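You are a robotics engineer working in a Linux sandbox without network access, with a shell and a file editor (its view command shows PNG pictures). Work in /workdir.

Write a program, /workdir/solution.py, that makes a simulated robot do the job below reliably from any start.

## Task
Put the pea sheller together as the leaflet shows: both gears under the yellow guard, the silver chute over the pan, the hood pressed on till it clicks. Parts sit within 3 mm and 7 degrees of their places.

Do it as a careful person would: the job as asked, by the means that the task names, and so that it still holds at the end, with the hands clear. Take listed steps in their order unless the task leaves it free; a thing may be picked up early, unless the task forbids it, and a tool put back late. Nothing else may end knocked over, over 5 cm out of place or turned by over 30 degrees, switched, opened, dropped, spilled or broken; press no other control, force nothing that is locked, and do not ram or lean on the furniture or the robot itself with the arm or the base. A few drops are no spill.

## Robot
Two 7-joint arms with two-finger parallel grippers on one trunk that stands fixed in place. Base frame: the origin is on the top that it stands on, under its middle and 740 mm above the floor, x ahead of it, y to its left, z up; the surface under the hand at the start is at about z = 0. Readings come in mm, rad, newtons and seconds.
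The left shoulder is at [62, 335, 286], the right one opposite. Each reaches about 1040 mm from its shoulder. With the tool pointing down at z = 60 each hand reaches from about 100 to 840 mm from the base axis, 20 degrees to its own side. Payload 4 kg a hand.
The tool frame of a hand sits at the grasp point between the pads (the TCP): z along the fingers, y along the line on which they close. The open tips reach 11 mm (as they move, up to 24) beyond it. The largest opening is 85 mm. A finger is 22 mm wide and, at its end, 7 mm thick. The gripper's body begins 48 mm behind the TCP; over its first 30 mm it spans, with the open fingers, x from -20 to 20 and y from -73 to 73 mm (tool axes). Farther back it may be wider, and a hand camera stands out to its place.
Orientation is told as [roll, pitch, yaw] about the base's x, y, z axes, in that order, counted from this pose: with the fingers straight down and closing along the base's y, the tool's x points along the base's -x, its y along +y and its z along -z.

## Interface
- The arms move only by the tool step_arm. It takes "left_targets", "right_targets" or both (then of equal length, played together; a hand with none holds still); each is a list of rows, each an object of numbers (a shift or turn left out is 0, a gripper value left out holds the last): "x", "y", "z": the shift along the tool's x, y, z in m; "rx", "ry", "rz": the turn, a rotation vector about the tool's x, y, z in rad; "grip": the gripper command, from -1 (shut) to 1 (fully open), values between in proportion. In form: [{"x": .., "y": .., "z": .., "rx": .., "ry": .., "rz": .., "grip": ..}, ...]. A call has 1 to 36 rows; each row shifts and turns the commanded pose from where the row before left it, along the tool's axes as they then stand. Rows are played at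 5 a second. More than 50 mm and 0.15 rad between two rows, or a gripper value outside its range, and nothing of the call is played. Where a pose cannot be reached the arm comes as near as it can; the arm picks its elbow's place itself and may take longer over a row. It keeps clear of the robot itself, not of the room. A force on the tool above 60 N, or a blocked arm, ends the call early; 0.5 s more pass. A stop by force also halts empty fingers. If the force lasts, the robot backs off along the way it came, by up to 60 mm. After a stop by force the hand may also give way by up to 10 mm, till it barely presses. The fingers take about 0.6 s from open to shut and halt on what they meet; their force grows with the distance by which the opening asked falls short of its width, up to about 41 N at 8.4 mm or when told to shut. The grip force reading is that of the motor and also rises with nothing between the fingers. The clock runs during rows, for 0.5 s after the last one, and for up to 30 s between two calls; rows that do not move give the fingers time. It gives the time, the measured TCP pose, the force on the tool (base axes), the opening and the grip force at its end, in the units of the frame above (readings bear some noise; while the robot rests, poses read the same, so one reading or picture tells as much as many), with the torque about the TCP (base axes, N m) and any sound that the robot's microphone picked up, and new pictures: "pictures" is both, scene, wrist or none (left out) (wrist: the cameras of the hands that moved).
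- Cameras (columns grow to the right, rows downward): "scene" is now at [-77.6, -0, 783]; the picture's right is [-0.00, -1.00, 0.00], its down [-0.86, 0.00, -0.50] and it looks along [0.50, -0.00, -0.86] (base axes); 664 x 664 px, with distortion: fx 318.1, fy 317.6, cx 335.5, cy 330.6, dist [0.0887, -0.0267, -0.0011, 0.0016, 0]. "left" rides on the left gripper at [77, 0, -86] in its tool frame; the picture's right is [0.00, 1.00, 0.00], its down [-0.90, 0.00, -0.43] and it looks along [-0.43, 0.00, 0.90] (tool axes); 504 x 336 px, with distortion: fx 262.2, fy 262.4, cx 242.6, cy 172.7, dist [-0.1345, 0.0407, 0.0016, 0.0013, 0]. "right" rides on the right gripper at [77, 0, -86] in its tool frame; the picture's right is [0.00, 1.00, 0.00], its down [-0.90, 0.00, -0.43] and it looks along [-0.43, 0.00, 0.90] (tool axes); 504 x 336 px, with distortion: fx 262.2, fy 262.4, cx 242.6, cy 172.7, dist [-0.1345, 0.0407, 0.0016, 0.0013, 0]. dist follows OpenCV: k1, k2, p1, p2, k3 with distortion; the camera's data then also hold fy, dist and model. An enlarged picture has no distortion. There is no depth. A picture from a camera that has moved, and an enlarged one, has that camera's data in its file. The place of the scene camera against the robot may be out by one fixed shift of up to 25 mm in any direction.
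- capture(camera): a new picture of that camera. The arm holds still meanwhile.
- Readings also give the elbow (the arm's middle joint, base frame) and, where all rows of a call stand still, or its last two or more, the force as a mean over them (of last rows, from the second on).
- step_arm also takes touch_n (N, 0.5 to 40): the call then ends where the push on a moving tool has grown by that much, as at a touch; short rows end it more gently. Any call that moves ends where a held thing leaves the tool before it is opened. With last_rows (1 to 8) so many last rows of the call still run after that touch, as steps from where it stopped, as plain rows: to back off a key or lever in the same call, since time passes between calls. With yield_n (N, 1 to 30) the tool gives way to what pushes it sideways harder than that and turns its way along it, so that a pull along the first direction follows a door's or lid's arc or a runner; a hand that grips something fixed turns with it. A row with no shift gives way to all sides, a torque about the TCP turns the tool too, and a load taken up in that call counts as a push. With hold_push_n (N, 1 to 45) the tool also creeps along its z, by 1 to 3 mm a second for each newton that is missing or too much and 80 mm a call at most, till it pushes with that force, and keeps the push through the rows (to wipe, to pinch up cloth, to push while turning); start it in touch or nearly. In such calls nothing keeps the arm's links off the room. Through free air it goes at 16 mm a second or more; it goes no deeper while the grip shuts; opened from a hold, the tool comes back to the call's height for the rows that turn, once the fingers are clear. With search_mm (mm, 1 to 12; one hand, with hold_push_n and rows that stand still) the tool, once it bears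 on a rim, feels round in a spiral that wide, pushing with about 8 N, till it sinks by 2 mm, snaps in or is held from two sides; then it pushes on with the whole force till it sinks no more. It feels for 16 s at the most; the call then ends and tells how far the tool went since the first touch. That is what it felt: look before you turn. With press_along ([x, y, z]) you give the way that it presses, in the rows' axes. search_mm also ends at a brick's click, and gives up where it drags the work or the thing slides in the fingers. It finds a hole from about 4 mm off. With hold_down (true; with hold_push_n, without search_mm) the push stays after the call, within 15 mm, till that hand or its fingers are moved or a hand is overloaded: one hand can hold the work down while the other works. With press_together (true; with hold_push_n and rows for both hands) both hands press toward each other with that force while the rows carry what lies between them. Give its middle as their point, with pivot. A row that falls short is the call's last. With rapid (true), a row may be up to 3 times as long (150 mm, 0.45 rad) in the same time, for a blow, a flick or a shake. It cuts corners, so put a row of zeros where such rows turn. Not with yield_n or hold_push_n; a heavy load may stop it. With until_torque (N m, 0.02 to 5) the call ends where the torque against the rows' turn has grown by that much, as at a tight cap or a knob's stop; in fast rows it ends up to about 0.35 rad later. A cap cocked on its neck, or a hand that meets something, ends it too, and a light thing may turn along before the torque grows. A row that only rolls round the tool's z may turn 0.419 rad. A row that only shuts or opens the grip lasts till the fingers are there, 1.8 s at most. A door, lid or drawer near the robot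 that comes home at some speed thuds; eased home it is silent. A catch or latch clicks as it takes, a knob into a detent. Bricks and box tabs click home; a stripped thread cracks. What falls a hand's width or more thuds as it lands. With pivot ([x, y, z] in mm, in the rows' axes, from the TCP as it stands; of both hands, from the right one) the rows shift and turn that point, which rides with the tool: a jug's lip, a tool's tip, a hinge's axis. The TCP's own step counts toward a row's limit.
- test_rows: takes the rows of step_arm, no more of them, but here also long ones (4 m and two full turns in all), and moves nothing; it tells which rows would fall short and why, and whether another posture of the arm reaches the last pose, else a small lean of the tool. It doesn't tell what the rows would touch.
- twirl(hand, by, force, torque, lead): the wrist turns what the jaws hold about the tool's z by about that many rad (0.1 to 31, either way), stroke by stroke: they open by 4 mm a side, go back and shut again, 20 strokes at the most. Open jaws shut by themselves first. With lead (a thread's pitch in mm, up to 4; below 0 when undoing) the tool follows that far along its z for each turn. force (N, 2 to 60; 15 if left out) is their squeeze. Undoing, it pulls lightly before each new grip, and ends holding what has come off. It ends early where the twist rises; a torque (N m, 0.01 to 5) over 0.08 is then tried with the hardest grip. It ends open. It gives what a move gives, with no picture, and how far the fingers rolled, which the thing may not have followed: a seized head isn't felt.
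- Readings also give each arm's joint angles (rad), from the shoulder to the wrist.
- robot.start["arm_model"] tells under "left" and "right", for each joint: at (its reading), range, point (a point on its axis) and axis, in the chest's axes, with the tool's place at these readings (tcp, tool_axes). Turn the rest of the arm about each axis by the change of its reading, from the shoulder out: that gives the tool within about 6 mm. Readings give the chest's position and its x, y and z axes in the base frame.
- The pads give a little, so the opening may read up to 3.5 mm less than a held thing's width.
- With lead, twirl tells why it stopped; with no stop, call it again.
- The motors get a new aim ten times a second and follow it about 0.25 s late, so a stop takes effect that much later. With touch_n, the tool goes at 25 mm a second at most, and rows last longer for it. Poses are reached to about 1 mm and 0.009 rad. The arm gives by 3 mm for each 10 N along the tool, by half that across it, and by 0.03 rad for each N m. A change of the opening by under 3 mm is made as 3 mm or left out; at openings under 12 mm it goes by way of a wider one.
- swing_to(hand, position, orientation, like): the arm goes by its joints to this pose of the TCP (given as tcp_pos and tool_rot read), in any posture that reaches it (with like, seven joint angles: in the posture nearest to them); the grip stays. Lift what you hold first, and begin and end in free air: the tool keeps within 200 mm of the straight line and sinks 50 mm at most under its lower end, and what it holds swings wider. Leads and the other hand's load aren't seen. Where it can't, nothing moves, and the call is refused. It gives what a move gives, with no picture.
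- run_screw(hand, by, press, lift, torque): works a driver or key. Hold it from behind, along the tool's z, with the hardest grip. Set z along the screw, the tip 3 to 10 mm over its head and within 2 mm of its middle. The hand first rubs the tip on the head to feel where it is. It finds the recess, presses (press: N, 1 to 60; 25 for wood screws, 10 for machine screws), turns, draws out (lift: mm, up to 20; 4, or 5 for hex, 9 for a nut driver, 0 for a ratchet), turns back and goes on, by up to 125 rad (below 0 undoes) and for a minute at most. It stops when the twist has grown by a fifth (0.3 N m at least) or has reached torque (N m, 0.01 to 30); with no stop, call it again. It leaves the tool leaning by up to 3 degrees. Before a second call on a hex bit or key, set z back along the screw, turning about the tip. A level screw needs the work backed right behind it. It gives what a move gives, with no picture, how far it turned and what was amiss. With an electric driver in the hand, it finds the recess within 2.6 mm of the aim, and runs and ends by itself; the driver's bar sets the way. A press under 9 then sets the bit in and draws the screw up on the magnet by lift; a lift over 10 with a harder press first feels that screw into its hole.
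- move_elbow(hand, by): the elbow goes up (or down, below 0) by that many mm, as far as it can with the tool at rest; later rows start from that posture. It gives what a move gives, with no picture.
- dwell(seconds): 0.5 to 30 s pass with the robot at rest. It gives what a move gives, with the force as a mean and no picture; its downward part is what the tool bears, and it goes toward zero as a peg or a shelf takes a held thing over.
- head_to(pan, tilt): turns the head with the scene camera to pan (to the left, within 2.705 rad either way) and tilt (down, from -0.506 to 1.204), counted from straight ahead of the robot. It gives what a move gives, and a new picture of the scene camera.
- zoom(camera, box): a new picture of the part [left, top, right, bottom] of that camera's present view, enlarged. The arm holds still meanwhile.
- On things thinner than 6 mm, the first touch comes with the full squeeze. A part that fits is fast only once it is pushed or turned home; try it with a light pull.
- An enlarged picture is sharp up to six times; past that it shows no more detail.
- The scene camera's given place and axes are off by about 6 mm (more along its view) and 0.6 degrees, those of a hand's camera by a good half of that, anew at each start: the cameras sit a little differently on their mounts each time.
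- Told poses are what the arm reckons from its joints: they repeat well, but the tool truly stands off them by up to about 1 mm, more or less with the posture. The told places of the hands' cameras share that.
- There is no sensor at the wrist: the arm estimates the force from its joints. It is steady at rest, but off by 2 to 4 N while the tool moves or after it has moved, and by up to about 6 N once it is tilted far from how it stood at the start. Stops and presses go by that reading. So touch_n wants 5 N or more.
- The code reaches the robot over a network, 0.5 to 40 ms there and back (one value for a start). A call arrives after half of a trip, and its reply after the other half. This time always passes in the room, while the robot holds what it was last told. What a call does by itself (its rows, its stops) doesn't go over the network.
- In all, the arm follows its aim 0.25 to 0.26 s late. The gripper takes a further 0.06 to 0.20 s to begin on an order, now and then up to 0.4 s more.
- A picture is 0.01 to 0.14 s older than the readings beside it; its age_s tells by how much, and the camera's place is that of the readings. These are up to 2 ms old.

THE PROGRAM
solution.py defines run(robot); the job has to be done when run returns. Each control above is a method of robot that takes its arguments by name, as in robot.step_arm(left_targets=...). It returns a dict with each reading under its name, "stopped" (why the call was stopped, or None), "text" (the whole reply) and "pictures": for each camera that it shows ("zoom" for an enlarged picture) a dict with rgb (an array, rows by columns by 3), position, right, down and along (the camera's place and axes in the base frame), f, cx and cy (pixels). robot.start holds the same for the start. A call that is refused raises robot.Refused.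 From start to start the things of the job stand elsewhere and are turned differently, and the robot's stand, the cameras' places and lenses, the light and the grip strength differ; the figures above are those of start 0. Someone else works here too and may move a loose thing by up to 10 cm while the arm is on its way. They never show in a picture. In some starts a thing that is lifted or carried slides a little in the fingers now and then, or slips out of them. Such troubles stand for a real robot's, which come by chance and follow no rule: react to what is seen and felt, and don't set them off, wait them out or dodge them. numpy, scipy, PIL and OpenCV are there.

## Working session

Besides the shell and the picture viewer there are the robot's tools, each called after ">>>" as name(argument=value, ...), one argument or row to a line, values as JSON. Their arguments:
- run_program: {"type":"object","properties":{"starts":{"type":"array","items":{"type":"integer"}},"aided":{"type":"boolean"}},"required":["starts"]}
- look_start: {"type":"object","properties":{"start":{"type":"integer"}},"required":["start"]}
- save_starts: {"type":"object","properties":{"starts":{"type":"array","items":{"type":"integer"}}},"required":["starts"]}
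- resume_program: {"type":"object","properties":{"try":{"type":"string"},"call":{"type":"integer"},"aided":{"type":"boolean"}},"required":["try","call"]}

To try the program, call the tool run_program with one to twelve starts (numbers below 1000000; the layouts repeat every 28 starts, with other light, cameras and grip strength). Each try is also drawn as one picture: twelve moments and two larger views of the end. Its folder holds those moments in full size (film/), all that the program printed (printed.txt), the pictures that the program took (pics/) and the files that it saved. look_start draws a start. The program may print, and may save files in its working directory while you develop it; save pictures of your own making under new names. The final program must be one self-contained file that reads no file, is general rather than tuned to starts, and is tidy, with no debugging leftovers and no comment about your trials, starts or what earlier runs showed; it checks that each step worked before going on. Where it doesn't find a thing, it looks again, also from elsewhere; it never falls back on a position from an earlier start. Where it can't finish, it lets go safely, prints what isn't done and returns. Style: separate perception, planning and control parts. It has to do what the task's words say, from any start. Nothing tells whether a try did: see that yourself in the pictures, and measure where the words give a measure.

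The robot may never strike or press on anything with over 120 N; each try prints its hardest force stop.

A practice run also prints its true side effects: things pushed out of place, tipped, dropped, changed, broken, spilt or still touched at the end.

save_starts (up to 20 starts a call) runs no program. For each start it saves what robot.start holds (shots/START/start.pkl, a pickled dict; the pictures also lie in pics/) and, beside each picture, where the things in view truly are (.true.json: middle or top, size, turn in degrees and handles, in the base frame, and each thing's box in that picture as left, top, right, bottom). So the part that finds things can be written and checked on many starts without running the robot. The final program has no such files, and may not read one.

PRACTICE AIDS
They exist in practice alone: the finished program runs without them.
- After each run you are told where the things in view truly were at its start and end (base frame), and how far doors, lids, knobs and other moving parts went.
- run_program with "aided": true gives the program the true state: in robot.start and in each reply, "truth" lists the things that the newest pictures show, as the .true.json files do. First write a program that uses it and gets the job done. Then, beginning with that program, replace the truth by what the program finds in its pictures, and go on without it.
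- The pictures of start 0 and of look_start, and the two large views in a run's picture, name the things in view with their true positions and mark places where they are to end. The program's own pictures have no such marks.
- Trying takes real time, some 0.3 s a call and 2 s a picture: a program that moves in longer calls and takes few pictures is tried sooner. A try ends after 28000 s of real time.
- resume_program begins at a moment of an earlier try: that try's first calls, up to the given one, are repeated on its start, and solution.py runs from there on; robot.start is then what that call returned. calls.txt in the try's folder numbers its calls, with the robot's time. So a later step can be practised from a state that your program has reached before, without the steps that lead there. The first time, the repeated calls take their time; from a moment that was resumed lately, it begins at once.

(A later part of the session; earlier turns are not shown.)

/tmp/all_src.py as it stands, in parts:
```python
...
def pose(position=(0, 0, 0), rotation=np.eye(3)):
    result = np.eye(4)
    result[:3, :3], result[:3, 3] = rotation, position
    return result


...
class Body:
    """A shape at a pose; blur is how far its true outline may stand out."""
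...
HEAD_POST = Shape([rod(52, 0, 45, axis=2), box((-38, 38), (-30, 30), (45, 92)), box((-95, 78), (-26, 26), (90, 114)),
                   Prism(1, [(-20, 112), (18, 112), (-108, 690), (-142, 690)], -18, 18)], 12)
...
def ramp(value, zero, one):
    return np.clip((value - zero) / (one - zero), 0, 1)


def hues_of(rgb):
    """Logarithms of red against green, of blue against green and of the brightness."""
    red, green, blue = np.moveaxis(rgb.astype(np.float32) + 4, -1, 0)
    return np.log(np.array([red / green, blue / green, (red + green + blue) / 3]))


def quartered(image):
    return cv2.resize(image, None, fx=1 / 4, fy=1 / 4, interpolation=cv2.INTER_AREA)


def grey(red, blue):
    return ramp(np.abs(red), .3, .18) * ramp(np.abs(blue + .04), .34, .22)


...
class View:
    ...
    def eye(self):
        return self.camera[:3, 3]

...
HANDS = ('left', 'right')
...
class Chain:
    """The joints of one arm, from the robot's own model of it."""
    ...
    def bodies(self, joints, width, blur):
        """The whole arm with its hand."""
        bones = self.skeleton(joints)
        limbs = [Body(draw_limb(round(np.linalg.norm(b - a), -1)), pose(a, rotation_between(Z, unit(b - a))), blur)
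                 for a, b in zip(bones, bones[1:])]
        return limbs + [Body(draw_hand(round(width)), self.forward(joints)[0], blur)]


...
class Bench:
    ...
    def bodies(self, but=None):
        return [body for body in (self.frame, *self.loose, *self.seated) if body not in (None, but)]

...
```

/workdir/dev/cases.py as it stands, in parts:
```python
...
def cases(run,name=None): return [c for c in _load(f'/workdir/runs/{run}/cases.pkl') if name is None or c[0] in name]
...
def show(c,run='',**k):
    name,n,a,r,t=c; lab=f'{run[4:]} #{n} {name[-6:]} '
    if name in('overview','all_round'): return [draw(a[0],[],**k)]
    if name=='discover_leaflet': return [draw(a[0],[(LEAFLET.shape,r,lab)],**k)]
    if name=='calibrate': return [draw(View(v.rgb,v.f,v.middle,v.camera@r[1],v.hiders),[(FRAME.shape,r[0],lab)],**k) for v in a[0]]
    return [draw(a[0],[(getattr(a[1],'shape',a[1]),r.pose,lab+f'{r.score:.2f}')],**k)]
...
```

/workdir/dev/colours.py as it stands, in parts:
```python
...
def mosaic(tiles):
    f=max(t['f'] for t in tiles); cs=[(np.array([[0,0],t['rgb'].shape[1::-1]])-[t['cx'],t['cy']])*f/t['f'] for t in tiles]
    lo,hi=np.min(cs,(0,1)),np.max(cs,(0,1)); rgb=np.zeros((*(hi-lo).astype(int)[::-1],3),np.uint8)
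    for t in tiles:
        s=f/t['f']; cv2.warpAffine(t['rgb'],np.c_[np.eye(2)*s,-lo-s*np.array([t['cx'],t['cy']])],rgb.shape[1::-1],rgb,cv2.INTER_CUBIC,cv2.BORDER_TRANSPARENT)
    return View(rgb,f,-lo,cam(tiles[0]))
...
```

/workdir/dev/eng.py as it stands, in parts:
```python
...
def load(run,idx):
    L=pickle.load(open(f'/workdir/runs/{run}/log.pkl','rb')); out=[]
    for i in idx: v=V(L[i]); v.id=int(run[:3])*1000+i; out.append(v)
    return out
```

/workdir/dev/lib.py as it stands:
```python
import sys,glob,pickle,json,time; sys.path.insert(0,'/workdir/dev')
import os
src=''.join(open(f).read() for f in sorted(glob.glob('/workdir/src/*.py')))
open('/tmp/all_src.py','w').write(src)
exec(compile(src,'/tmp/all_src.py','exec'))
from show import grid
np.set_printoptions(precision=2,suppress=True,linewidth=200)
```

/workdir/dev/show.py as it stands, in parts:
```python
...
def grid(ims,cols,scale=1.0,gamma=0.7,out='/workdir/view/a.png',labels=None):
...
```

```bash
cd /workdir; ls runs | tail -20; ls runs/010_start2; tail -70 runs/010_start2/log.txt
```

```text
008_start29
008_start32
008_start35
008_start37
008_start40
008_start44
008_start48
008_start49
008_start51
008_start52
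008_start58
008_start66
009_start1
009_start13
009_start2
009_start25
010_start1
010_start13
010_start2
010_start25
calls.pkl
calls.txt
cases.pkl
film
film.png
log.txt
pics
printed.txt
solution.py
start.pkl
state0.pkl
  43.9 #61     discover plain roller 0/1
  43.9 #61     discover pressure block 0/1
  43.9 #61  PRINT Setback: there is no way to take the pea pan.
  43.9 #61  recover 
  43.9 #61  survey 
  43.9 #65     overview None
  43.9 #65     locate_near frame 0.75 shown 1.00 at [440.04 -55.06  73.81]  moved 0.1
  43.9 #65     discover_leaflet [652.01 -16.78   0.22] -1.56 
  43.9 #65     discover roller rest 0/1
  43.9 #65     discover hood 0/1
  43.9 #65     discover crank roller 0/1
  43.9 #65     discover plain roller 0/1
  43.9 #65     discover pressure block 0/1
  43.9 #65  PRINT Setback: there is no way to take the pea pan.
  43.9 #65  recover 
  43.9 #65  survey 
  43.9 #69     overview None
  43.9 #69     locate_near frame 0.75 shown 1.00 at [440.16 -55.09  73.66]  moved 0.1
  43.9 #69     discover_leaflet [651.64 -16.7    0.5 ] -1.56 
  43.9 #69     discover roller rest 0/1
  43.9 #69     discover hood 0/1
  43.9 #69     discover crank roller 0/1
  43.9 #69     discover plain roller 0/1
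  43.9 #69     discover pressure block 0/1
  43.9 #69  PRINT Setback: there is no way to take the pea pan.
  43.9 #69  recover 
  43.9 #69  survey 
  43.9 #73     overview None
  43.9 #73     locate_near frame 0.75 shown 1.00 at [440.06 -55.07  73.78]  moved 0.1
  43.9 #73     discover_leaflet [655.78 -21.83  -2.28] -1.56 
  43.9 #73     discover roller rest 0/1
  43.9 #73     discover hood 0/1
  43.9 #73     discover crank roller 0/1
  43.9 #73     discover plain roller 0/1
  43.9 #73     discover pressure block 0/1
  43.9 #73  PRINT Setback: there is no way to take the pea pan.
  43.9 #73  recover 
  43.9 #73  survey 
  43.9 #77     overview None
  43.9 #77     locate_near frame 0.75 shown 1.00 at [440.11 -55.07  73.71]  moved 0.0
  43.9 #77     discover_leaflet [651.55 -16.78   0.53] -1.56 
  43.9 #77     discover roller rest 0/1
  43.9 #77     discover hood 0/1
  43.9 #77     discover crank roller 0/1
  43.9 #77     discover plain roller 0/1
  43.9 #77     discover pressure block 0/1
  43.9 #77  PRINT Setback: there is no way to take the pea pan.
  43.9 #77  recover 
  43.9 #77  survey 
  43.9 #81     overview None
  43.9 #81     locate_near frame 0.75 shown 1.00 at [440.07 -55.08  73.76]  moved 0.0
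  43.9 #81     discover_leaflet [652.1  -16.63   0.15] -1.56 
  43.9 #81     discover roller rest 0/1
  43.9 #81     discover hood 0/1
  43.9 #81     discover crank roller 0/1
  43.9 #81     discover plain roller 0/1
  43.9 #81     discover pressure block 0/1
  43.9 #81  PRINT Setback: there is no way to take the pea pan.
  43.9 #81  recover 
  43.9 #81  survey 
  43.9 #85     overview None
  43.9 #85     locate_near frame 0.75 shown 1.00 at [440.14 -55.08  73.69]  moved 0.1
  43.9 #85     discover_leaflet [650.38 -17.03   1.31] -1.56 
  43.9 #85     discover roller rest 0/1
  43.9 #85     discover hood 0/1
  43.9 #85     discover crank roller 0/1
  43.9 #85     discover plain roller 0/1
  43.9 #85     discover pressure block 0/1
  43.9 #85  PRINT Not finished: the pea pan could not be set.
  43.9 #85  END cpu 151
```

```bash
cd /workdir; cat dev/mock.py dev/why.py dev/cases.py dev/t1.py dev/t2.py dev/mockall.sh; for s in 1 2 13 25; do grep ==== runs/010_start$s/log.txt; tail -3 runs/010_start$s/log.txt; done
```

```text
from lib import *
import lib, traceback
from colours2 import KN,truth_pose
LAY=pickle.load(open('/workdir/dev/layouts.pkl','rb'))
class Mock:
    class Refused(Exception): pass
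    def __init__(s,n,st=None):
        s.start=st or pickle.load(open(f'/workdir/shots/{n}/start.pkl','rb')); s.arms={h:Arm(h,s.start) for h in HANDS}; s.t=0; s.calls=0; s.tests=0; s.swings=0; s.job=None; s.minclear=99
        for a in s.arms.values(): a.tool=a.chain.forward(a.joints)[0]
    def reply(s):
        r=dict(stopped=None,text='',t=s.t)
        for h,a in s.arms.items():
            r.update({h+'_tcp_pos':a.tool[:3,3],h+'_tool_rot':Rotation.from_matrix(a.tool[:3,:3]@TOOL_DOWN.T).as_euler('xyz'),h+'_joint angles':a.joints,h+'_gripper_width':a.width,h+'_force':[0,0,0],h+'_grip_force':0})
        return r
    def step_arm(s,left_targets=None,right_targets=None,**kw):
        s.calls+=1; n=0
        for h,rows in (('left',left_targets),('right',right_targets)):
            a=s.arms[h]; T=a.tool; assert rows is None or 0<len(rows)<=36; n=max(n,len(rows or []))
            for r in rows or []:
                d=np.array([r.get(k,0) for k in('x','y','z','rx','ry','rz')])*[1000,1000,1000,1,1,1]
                assert np.linalg.norm(d[:3])<=50 and np.linalg.norm(d[3:])<=.15,d
                if 'grip' in r: a.width=(r['grip']+1)*42.5; a.width=max(a.width,getattr(s,'block',0)); s.t+=.4
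                if np.abs(d).max()>0:
                    T=T@nudge(d); q=a.chain.follow(a.joints,T)
                    if q is None: print('   MOCK: out of reach',h,a.joints,T[:3,3])
                    else: a.joints,a.tool=q,T
        s.t+=.2*n+.5
        return s.reply()
    def swing_to(s,hand,position,orientation,like):
        a=s.arms[hand]; s.swings+=1; a.joints=np.array(like); a.tool=a.chain.forward(a.joints)[0]; s.t+=5; return s.reply()
    def test_rows(s,**kw): s.tests+=1; return dict(text='every row is in reach')
def install(job,rob,n,verbose):
    L=LAY[n]; b=job.bench
    def find_frame():
        job.overview(); b.frame=Body(FRAME.shape,planar(*L['frame'])); b.ground.append(b.frame.pose[:2,3])
        lt=[t for t in L['things'] if t['name']=='leaflet']; l=L['leaflet']
        if not lt: b.loose.append(Thing(LEAFLET.shape,planar(*l[:2,3],yaw_of(l)) if l is not None and l[1,3]>150 else planar(*((570,-385,-1.57) if n==7 else (740,330,0))),6,LEAFLET))
        if lt: b.loose.append(Thing(LEAFLET.shape,planar(*lt[0]['centre'][:2],np.radians(lt[0]['yaw'])),6,LEAFLET))
    def survey():
        job.overview()
        if len(b.loose)<3 and not b.seated:
            for t in L['things']:
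                if KN[t['name']] in PARTS: b.add(KN[t['name']],truth_pose(t))
            for r in L['rest']: b.add(REST,r)
    job.find_frame=find_frame; job.survey=survey
    class V: pass
    def view(*a,**k): v=V(); v.hiders=[b.frame]; return v
    job.cameras.overview=job.cameras.close_up=view
    lib.locate_near=lambda v,k,at,r:Sighting(at,1,1); lib.calibrate=lambda v,f,s:(f,np.eye(4),1)
    lib.locate_held=lambda v,k,t,g:Sighting(t@g,1,1); lib.refine=lambda v,s,g,*a:Sighting(g,1,1); lib.locate_seated=lambda v,k,at:Sighting(at,1,1)
    pick=job.pick
    def p2(tr):
        rob.block=tr.grasp.pinch.width; t=tr.thing.pose@tr.grasp.closing
        job.log.append(f"{tr.thing.kind.name[:5]}:{tr.arm.name[0]}{np.degrees(lean_of(t)):.0f}"+('' if tr.final else '*')+(f"p{tr.thing.kind.pinches.index(tr.grasp.pinch)}" if tr.grasp.pinch is not tr.thing.kind.pinches[0] else '')+(f"s{angle_between(tr.grasp.held,tr.grasp.closing):.1f}" if angle_between(tr.grasp.held,tr.grasp.closing)>.05 else ''))
        if verbose: print(job.log[-1],tr.opening,t[:3,3],tr.arm.joints,'t',rob.t,'cpu',time.process_time())
        pick(tr); rob.block=0
    job.pick=p2; job.log=[]
if __name__=='__main__':
  for n in eval(sys.argv[1]):
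    rob=Mock(n); t0=time.process_time(); out=[]; J=lib.Job
    def mk(r):
        j=J(r); install(j,r,n,len(sys.argv)>2); rob.job=j; return j
    lib.Job=mk; lib.print=lambda *a:(out.append(' '.join(map(str,a))) or (len(sys.argv)>2 and print(*a))) if ': set' not in str(a[0]) else None
    try: lib.run(rob)
    except Exception: out.append(traceback.format_exc()[-900:])
    lib.Job=J
    print(n,f'sim {rob.t:.0f} cpu {time.process_time()-t0:.0f} calls {rob.calls} tests {rob.tests} sw {rob.swings}',' '.join(rob.job.log),'|',*dict.fromkeys(out),flush=True)
from mock import *
import collections
def topview(job,extra=()):
    im=np.full((800,800,3),255,np.uint8); f=lambda p:(np.c_[400-p[:,1]*.62,740-p[:,0]*.62]).astype(np.int32)
    for b in job.bench.bodies()+[Body(HEAD_POST,np.eye(4))]+[a.foot for a in job.arms]+list(extra):
        for pr in b.shape.prisms: cv2.polylines(im,[cv2.convexHull(f(apply(b.pose,pr.verts)))],True,(0,0,0) if b not in extra else (255,0,0),1)
        if getattr(b,'kind',None): cv2.putText(im,b.kind.name[:5],tuple(f(b.centre[None])[0].tolist()),0,.5,(0,0,255),1)
    g=np.array(job.bench.ground); cv2.polylines(im,[cv2.convexHull(f(g))],True,(0,200,0),1)
    return im
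if __name__=='__main__':
  ims=[]
  for n,name in eval(sys.argv[1]):
    rob=Mock(n); job=Job(rob); install(job,rob,n,False); job.prepare(); step=[s for s in STEPS if s.kind.name.startswith(name)][0]
    for s in STEPS[:STEPS.index(step)]:
        t=job.known(s.kind)[0]; job.bench.loose.remove(t); t.pose=job.bench.frame.pose@pose(s.seat); job.bench.seated.append(t)
    P=job.planner
    for t in job.known(step.kind):
        C=collections.Counter()
        def spy(nm):
            o=getattr(Planner,nm); st=isinstance(Planner.__dict__[nm],staticmethod)
            def g(*a,**k):
                r=o(*a,**k) if st else o(P,*a,**k)
                if nm=='spots': r=list(itertools.islice(r,12))
                C[nm,a[0].name[0],bool(r)]+=1; return r
            setattr(P,nm,g)
        for nm in('can_seat','opening_for','can_hold','carry','spots'): spy(nm)
        pk=list(P.picks([t])); r=P.transfer(step,[t])
        print(n,name,t.centre,round(yaw_of(t.pose),2),'picks',collections.Counter(p[1].name for p in pk),bool(r),dict(C))
    ims.append(topview(job))
  grid(ims,3,.66,gamma=1)
import lib
from lib import *
lib.RESUME=lib.LAST=None
exec(open('/workdir/dev/debug.py').read().split('class _Spy')[0],lib.__dict__)
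_load=lib._load
def cases(run,name=None): return [c for c in _load(f'/workdir/runs/{run}/cases.pkl') if name is None or c[0] in name]
def draw(v,items,s=1,hiders=False,size=None):
    if size: s=size/v.rgb.shape[1]
    im=cv2.resize((255*(v.rgb/255.)**.75).astype(np.uint8),None,fx=s,fy=s,interpolation=cv2.INTER_CUBIC if s>=1 else cv2.INTER_AREA)
    if hiders: items=[(b.shape,b.pose,'',(0,255,255)) for b in v.hiders]+list(items)
    for sh,T,lab,*col in items:
        if T is None: continue
        p,_=sh.edges_seen(apply(inverse(T),v.eye),900); p=apply(T,p); p=p[apply(inverse(v.camera),p)[:,2]>5]
        if not col and len(p): p=p[v.shows(p)]
        for u in (v.pixels(p)+.5)*s-.5:
            if np.abs(u).max()<9000: cv2.circle(im,(int(u[0]*16),int(u[1]*16)),8,col[0] if col else (255,0,255),-1,cv2.LINE_AA,4)
        if lab: cv2.putText(im,lab,(4,16),0,.5,(255,255,0),1,cv2.LINE_AA)
    return im
def show(c,run='',**k):
    name,n,a,r,t=c; lab=f'{run[4:]} #{n} {name[-6:]} '
    if name in('overview','all_round'): return [draw(a[0],[],**k)]
    if name=='discover_leaflet': return [draw(a[0],[(LEAFLET.shape,r,lab)],**k)]
    if name=='calibrate': return [draw(View(v.rgb,v.f,v.middle,v.camera@r[1],v.hiders),[(FRAME.shape,r[0],lab)],**k) for v in a[0]]
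    return [draw(a[0],[(getattr(a[1],'shape',a[1]),r.pose,lab+f'{r.score:.2f}')],**k)]
if __name__=='__main__':
    ims=[]
    for spec in sys.argv[2:]:
        run,_,cond=spec.partition(':'); run=os.path.basename(glob.glob(f'/workdir/runs/{run}')[-1])
        for c in cases(run):
            name,n=c[:2]; kind=getattr(c[2][1],'name','') if len(c[2])>1 else ''; score=getattr(c[3],'score',1)
            if not cond or eval(cond): ims+=show(c,run,**eval(f'dict({sys.argv[1]})'))
    grid(ims,min(len(ims),max(1,1560//ims[0].shape[1])),1,gamma=1)
from cases import *
ims=[]
for run in ('009_start1','009_start2','009_start13','009_start25'):
    for c in cases(run,['locate_near']):
        t0=time.time(); c[3]=r=lib.locate_near(*c[2]); print(r.score,r.shown,r.pose[:3,3],time.time()-t0); ims+=show(c,run,hiders=True,size=760)
grid(ims,2,1,gamma=1)
from cases import *
def calls(run):
    with open(f'/workdir/runs/{run}/calls.pkl','rb') as f:
        while True:
            try: yield pickle.load(f)
            except EOFError: return
if __name__=='__main__':
  for run in('010_start1','010_start13'):
    st=pickle.load(open(f'/workdir/runs/{run}/start.pkl','rb')); P=lambda r,h:tool_pose(r[h+'_tcp_pos'],r[h+'_tool_rot'])
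    h='left'; cmd=P(st,h); meas=cmd; out=[]; k=0
    for n,name,kw,r in calls(run):
        if name=='swing_to' or r.get('stopped'): cmd=meas=P(r,h); continue
        if name=='step_arm' and h+'_targets' in kw:
            D=np.eye(4)
            for row in kw[h+'_targets']: D=D@nudge(np.array([row.get(k,0) for k in('x','y','z','rx','ry','rz')])*[1000,1000,1000,1,1,1])
            cmd=cmd@D; m=P(r,h); a=(m-cmd)[:3,3]; b=(m-meas@D)[:3,3]; meas=m; out.append(np.r_[a,b]); k+=1
            if k<32 and run.endswith('t1'): print(n,len(kw[h+'_targets']),'persist',a,np.degrees(rotvec_of(inverse(cmd)@m)),'fresh',b, 'grip' if 'grip' in kw[h+'_targets'][0] else '', 'touch' if 'touch_n' in kw else '')
    print(np.std(out,0))
export OMP_NUM_THREADS=1 OPENBLAS_NUM_THREADS=1; cd /workdir/dev
(python mock.py "${1:-range(0,28,2)}" > /tmp/a.txt 2>&1 & python mock.py "${2:-range(1,28,2)}" > /tmp/b.txt 2>&1; wait); cat /tmp/a.txt /tmp/b.txt | sort -n -s -k1,1
  43.2 #38  fit ==== 0 pea pan
 101.2 #64  fit ==== 1 bronze bearing
 127.8 #95  fit ==== 2 bronze bearing
 155.2 #124 fit ==== 3 crank roller
 187.0 #151 fit ==== 4 nylon bearing
 208.4 #168 fit ==== 5 nylon bearing
 219.8 #175    travel left False to [481.59 286.4  521.95] off [-1.99  7.6  -0.45] 0.9 w 50.5
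 219.8 #175 PRINT Not finished: the left hand fell short of where it was sent.
 219.8 #175 END cpu 57
  43.9 #41  fit ==== 0 pea pan
  43.9 #85     discover pressure block 0/1
  43.9 #85  PRINT Not finished: the pea pan could not be set.
  43.9 #85  END cpu 151
  46.2 #41  fit ==== 0 pea pan
  89.8 #59  fit ==== 1 bronze bearing
 112.8 #80  fit ==== 2 bronze bearing
 170.1 #148 fit ==== 3 crank roller
 198.0 #169 fit ==== 4 nylon bearing
 245.6 #205 fit ==== 5 nylon bearing
 264.3 #275    discover_leaflet None
 264.3 #275 PRINT Not finished: the nylon bearing could not be set.
 264.3 #275 END cpu 140
  39.4 #32  PRINT Not finished: the right hand's camera could not be checked against the frame.
  43.2 #34     travel right True to [ 481.83 -286.17  522.15] off [-0.23  0.07 -0.35] 0.2 w 85.0
  43.2 #34  END cpu 8
```

```bash
cd /workdir/dev; cat colours.py t_survey.py t_leaf.py show.py; python - <<'E'
from cases import *
ims=[]
for run in ('010_start1','010_start2','010_start13','010_start25'):
    c=cases(run,['overview'])[0]; v=c[2][0]; print(v.rgb.shape,[ (t['name'],t['centre'],t['yaw'],t['size']) for t in c[4]['t'] if t['name']=='leaflet'])
    ims+=show(c,run,size=780)
grid(ims,2,1,gamma=1)
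E
```

```text
from lib import *
def cam(p): return pose(p['position'],Rotation.from_matrix(np.c_[p['right'],p['down'],p['along']]).as_matrix())
def mosaic(tiles):
    f=max(t['f'] for t in tiles); cs=[(np.array([[0,0],t['rgb'].shape[1::-1]])-[t['cx'],t['cy']])*f/t['f'] for t in tiles]
    lo,hi=np.min(cs,(0,1)),np.max(cs,(0,1)); rgb=np.zeros((*(hi-lo).astype(int)[::-1],3),np.uint8)
    for t in tiles:
        s=f/t['f']; cv2.warpAffine(t['rgb'],np.c_[np.eye(2)*s,-lo-s*np.array([t['cx'],t['cy']])],rgb.shape[1::-1],rgb,cv2.INTER_CUBIC,cv2.BORDER_TRANSPARENT)
    return View(rgb,f,-lo,cam(tiles[0]))
if __name__=='__main__':
    ims=[]
    for f in sorted(glob.glob('/workdir/runs/008*/log.pkl'))[:12]:
        d=pickle.load(open(f,'rb')); v=mosaic(d['pics'][1:]); print(f[-20:],v.rgb.shape,v.f); ims.append(v.rgb)
    grid([ims[i] for i in (1,2,5,6,8,11)],3,.45,gamma=1)
from lib import *
from colours import mosaic
from colours2 import truth_pose,KN
import lib
def draw(v,items,s=1):
    im=cv2.resize((255*(v.rgb/255.)**.75).astype(np.uint8),None,fx=s,fy=s,interpolation=cv2.INTER_CUBIC)
    for sh,T,lab in items:
        p,_=sh.edges_seen(apply(inverse(T),v.eye),600); uv=(v.pixels(apply(T,p))+.5)*s-.5
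        for u in uv:
            if np.abs(u).max()<9000: cv2.circle(im,(int(u[0]*16),int(u[1]*16)),10,(255,0,255),-1,cv2.LINE_AA,4)
        if lab and len(uv): cv2.putText(im,lab,tuple(np.clip(uv.max(0),0,5000).astype(int).tolist()),0,.5,(255,255,0),1)
    return im
ERR={'29':(-7.3,15.5),'32':(-9.4,2),'35':(16.3,21.3),'37':(-19.6,23.7),'40':(-7.5,-2.5),'44':(-5.8,2),'48':(-21.4,18.7),'49':(19.6,1.6),'51':(-2.4,-12.2),'52':(-5.7,-3),'58':(-7,-11),'66':(4,1.9)}
if __name__=='__main__':
  files=sorted(glob.glob('/workdir/runs/008*/log.pkl')); sel=eval(sys.argv[1]); ims=[]
  for f in [files[i] for i in sel]:
    t0=time.time(); d=pickle.load(open(f,'rb')); v=mosaic(d['pics'][1:]); st=d['start']; chest=pose(st['chest position'],np.array(st['chest axes']).T)
    ch={h:Chain(st['arm_model'][h],chest) for h in HANDS}
    v.hiders=[Body(HEAD_POST,np.eye(4),5)]+[b for h in HANDS for b in ch[h].bodies(np.array(d['parked'][h+'_joint angles']),85,10)]
    allowed=lambda p:(np.min([np.linalg.norm(p[:,:2]-c.shoulder[:2],axis=1) for c in ch.values()],0)<1060)&(p[:,0]>-80)
    log=[]; o=lib.locate_lying
    def spy(*a):
        r=o(*a); log.append(r); return r
    lib.locate_lying=spy; out=[]; items=[]
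    for k in (FRAME,LEAFLET,REST)+PARTS:
        log.clear(); fs=discover(v,k,k.count,allowed,k.downs[:2] if k is CRANK else k.downs[:1]); tr=[truth_pose(t) for t in d['truth'] if KN[t['name']] is k]
        if k is FRAME and fs:
            e=np.array(ERR[f[-10:-8]]+(0,)); p=fs[0][:3,3]; e=e+(v.eye-p)*p[2]/(v.eye[2]-p[2])*[1,1,0]*-1*-1+[0,0,p[2]]
            v.camera=shifted(v.camera,-e); v.hiders[-1].pose=shifted(fs[0],-e)
        s=sorted([r.score for r in log])[::-1]; e=[]
        for T in fs:
            items.append((k.shape,T,''))
            if tr:
                B=min(tr,key=lambda B:gap_between(B,T)); a=min(angle_between(B@w,T) for w in k.twins)
                if gap_between(B,T)>15 or a>.15: e.append(f'WRONG {gap_between(B,T):.0f} {a:.2f}')
        out.append(f"{k.name[:5]} {' '.join('%.0f'%(100*x) for x in s[:k.count])}|{100*s[k.count] if len(s)>k.count else 0:.0f}"+(' MISS' if len(fs)<k.count else '')+''.join(e))
    lib.locate_lying=o
    print(f[-10:-8],'%.0fs'%(time.time()-t0),', '.join(out)); ims.append(draw(v,items))
  grid(ims[:2],2,.7,gamma=1)
from t_survey import *
files=sorted(glob.glob('/workdir/runs/008*/log.pkl')); ims=[]
for i in range(12):
    d=pickle.load(open(files[i],'rb')); v0=mosaic(d['pics'][1:]); st=d['start']; chest=pose(st['chest position'],np.array(st['chest axes']).T)
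    ch={h:Chain(st['arm_model'][h],chest) for h in HANDS}
    H=[Body(HEAD_POST,np.eye(4),5)]+[b for h in HANDS for b in ch[h].bodies(np.array(d['parked'][h+'_joint angles']),85,10)]
    allowed=lambda p:(np.min([np.linalg.norm(p[:,:2]-c.shoulder[:2],axis=1) for c in ch.values()],0)<1060)&(p[:,0]>-80)
    v0.hiders=list(H); discover(v0,FRAME,1,allowed,FRAME.downs); out=[]
    for name,f in(('close',lambda a:cv2.morphologyEx(cv2.blur(a,(3,3)),cv2.MORPH_CLOSE,np.ones((35,35),np.uint8))),('med',lambda a:cv2.medianBlur(a,31))):
        v=View(f(v0.rgb),v0.f,v0.middle,v0.camera,v0.hiders)
        rs=[locate_lying(v,LEAFLET,p,100,LEAFLET.downs,0) for p in blobs(v0,LEAFLET,0,allowed,2)]
        out.append([(round(r.score,2),r.pose[:3,3].round().tolist(),round(np.degrees(yaw_of(r.pose)))) for r in rs])
        if name=='close' and i in(0,1,3,5): r=max(rs,key=lambda r:r.score); c=v.crop(apply(r.pose,LEAFLET.shape.centre),330,1.4); ims.append(draw(c,[(LEAFLET.shape,r.pose,'')]))
    print(i,str(out).replace('np.float64',''))
grid(ims,4,1,gamma=1)
import sys,pickle,numpy as np,cv2
def grid(ims,cols,scale=1.0,gamma=0.7,out='/workdir/view/a.png',labels=None):
    h=max(i.shape[0] for i in ims); w=max(i.shape[1] for i in ims); L=[]
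    for k,i in enumerate(ims):
        c=np.zeros((h,w,3),np.uint8); c[:i.shape[0],:i.shape[1]]=(255*(i/255.)**gamma).astype(np.uint8)
        if scale!=1: c=cv2.resize(c,None,fx=scale,fy=scale,interpolation=cv2.INTER_CUBIC if scale>1 else cv2.INTER_AREA)
        if labels: cv2.putText(c,str(labels[k]),(4,16),0,.5,(255,255,0),1)
        L.append(c)
    while len(L)%cols: L.append(L[0]*0)
    cv2.imwrite(out,np.vstack([np.hstack(L[i:i+cols]) for i in range(0,len(L),cols)])[...,::-1])
if __name__=='__main__':
    log=pickle.load(open(sys.argv[1],'rb')); idx=eval(sys.argv[2]); idx=list(idx)
    grid([log[i]['rgb'] for i in idx],int(sys.argv[3]),float(sys.argv[4]),labels=[f"{i} {log[i].get('tag')}" for i in idx])
(1320, 1317, 3) []
(1320, 1318, 3) []
(1306, 1305, 3) []
(1319, 1324, 3) []
```

View /workdir/view/a.png

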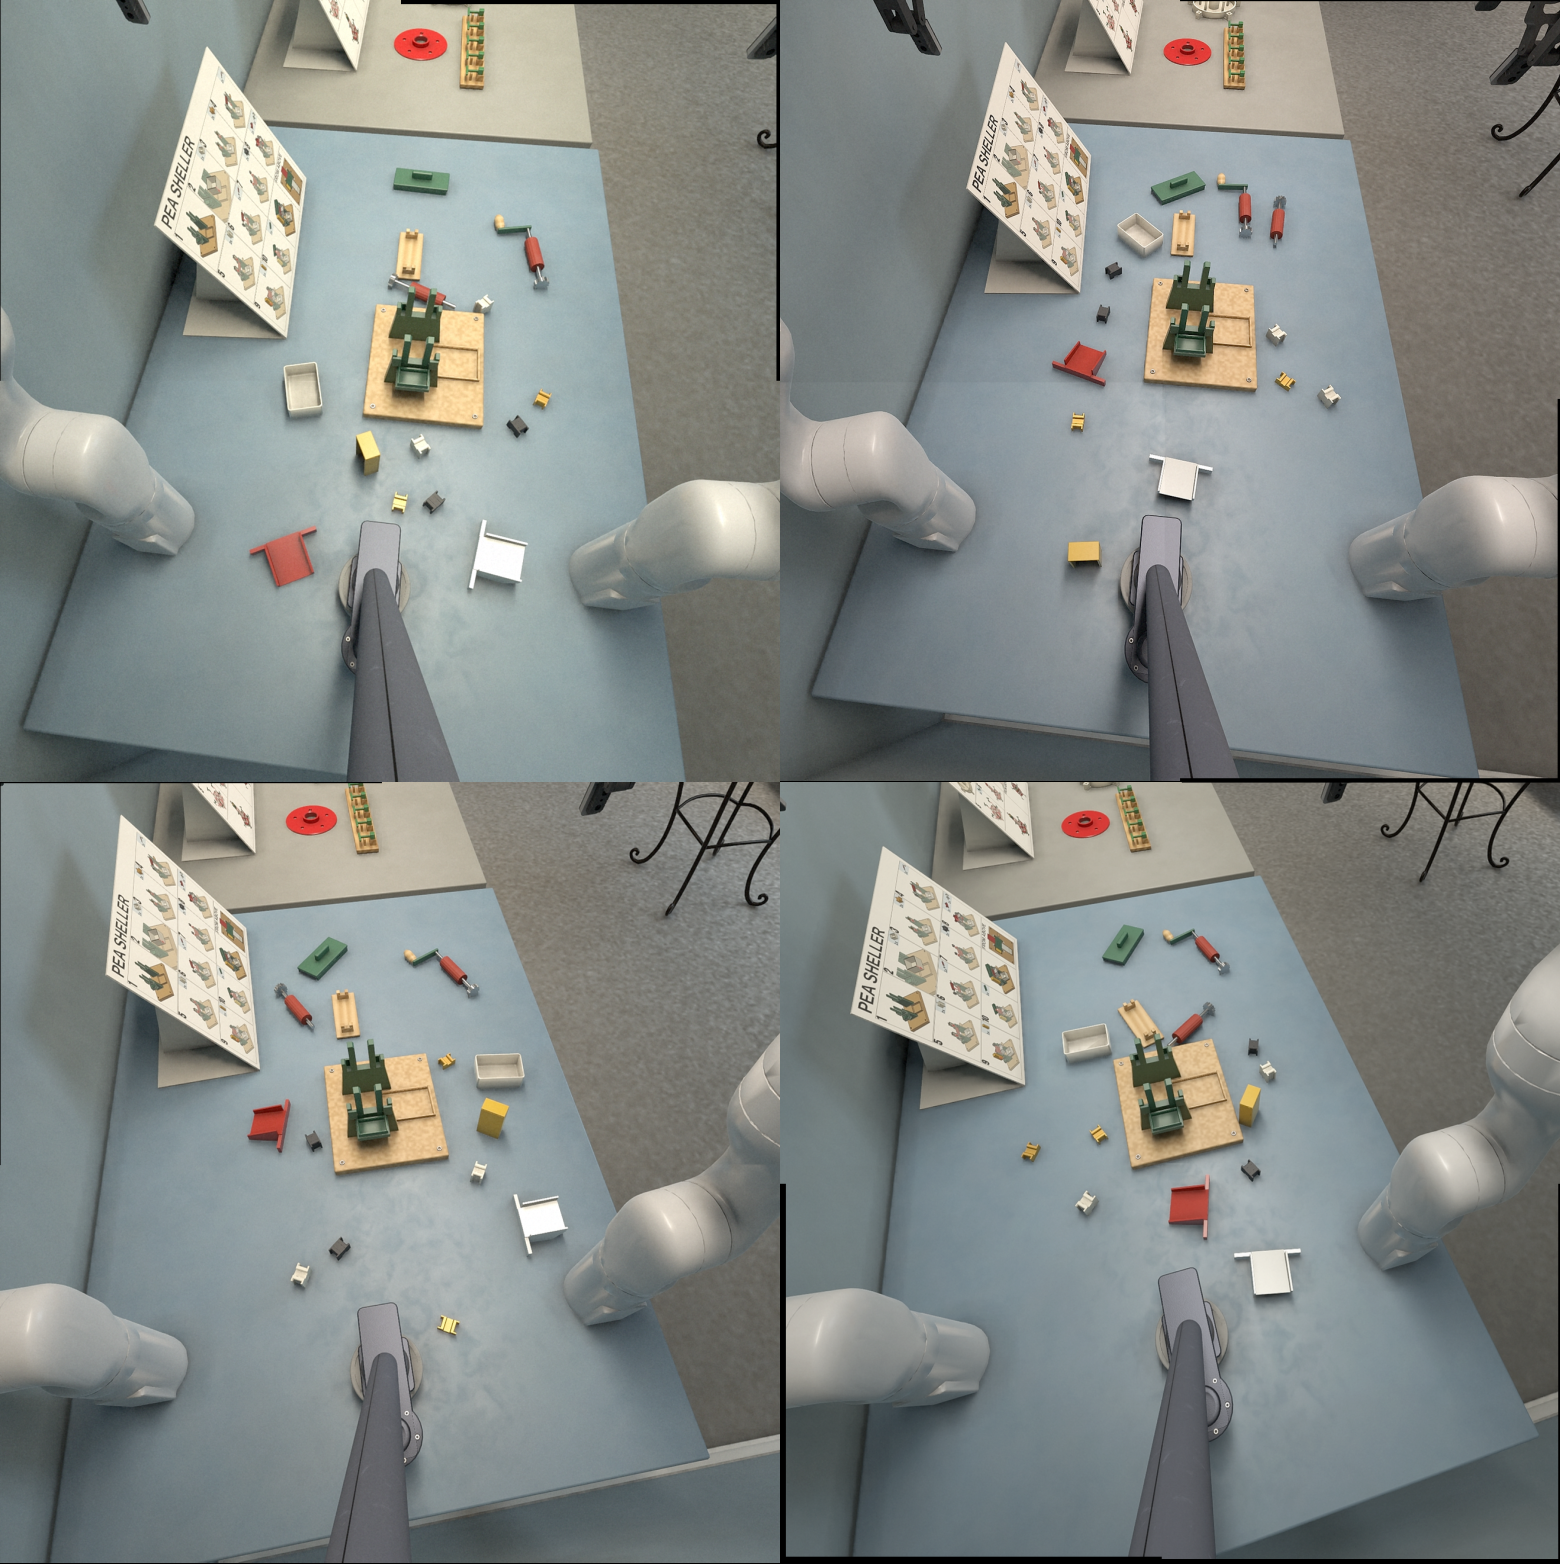

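```bash
cd /workdir/dev; cat > t_leaf.py <<'E'
from cases import *
from colours import mosaic
def all_overviews():
    for f in sorted(glob.glob('/workdir/runs/008*/log.pkl')):
        d=pickle.load(open(f,'rb')); v0=mosaic(d['pics'][1:]); st=d['start']; chest=pose(st['chest position'],np.array(st['chest axes']).T)
        ch={h:Chain(st['arm_model'][h],chest) for h in HANDS}
        v0.hiders=[Body(HEAD_POST,np.eye(4),5)]+[b for h in HANDS for b in ch[h].bodies(np.array(d['parked'][h+'_joint angles']),85,10)]
        yield f[-10:-8],v0
    for run in ('010_start1','010_start2','010_start13','010_start25'):
        yield run[-2:],cases(run,['overview'])[0][2][0]
if __name__=='__main__':
    ims=[]
    for n,v in all_overviews():
        small=cv2.morphologyEx(quartered(v.rgb),cv2.MORPH_CLOSE,np.ones((7,7),np.uint8)); r,b,l=hues_of(small)
        paper=ramp(l-v.light,.2,.4)*grey(r,b+0)*1
        warm=ramp(b-np.median(b),-.03,-.1)
        ims.append(np.hstack([small[:300,:300],np.dstack([paper*255,warm*paper*255,paper*0]).astype(np.uint8)[:300,:300]]))
    grid(ims,3,.85,gamma=1)
E
python t_leaf.py
```

```text
(no output)
```

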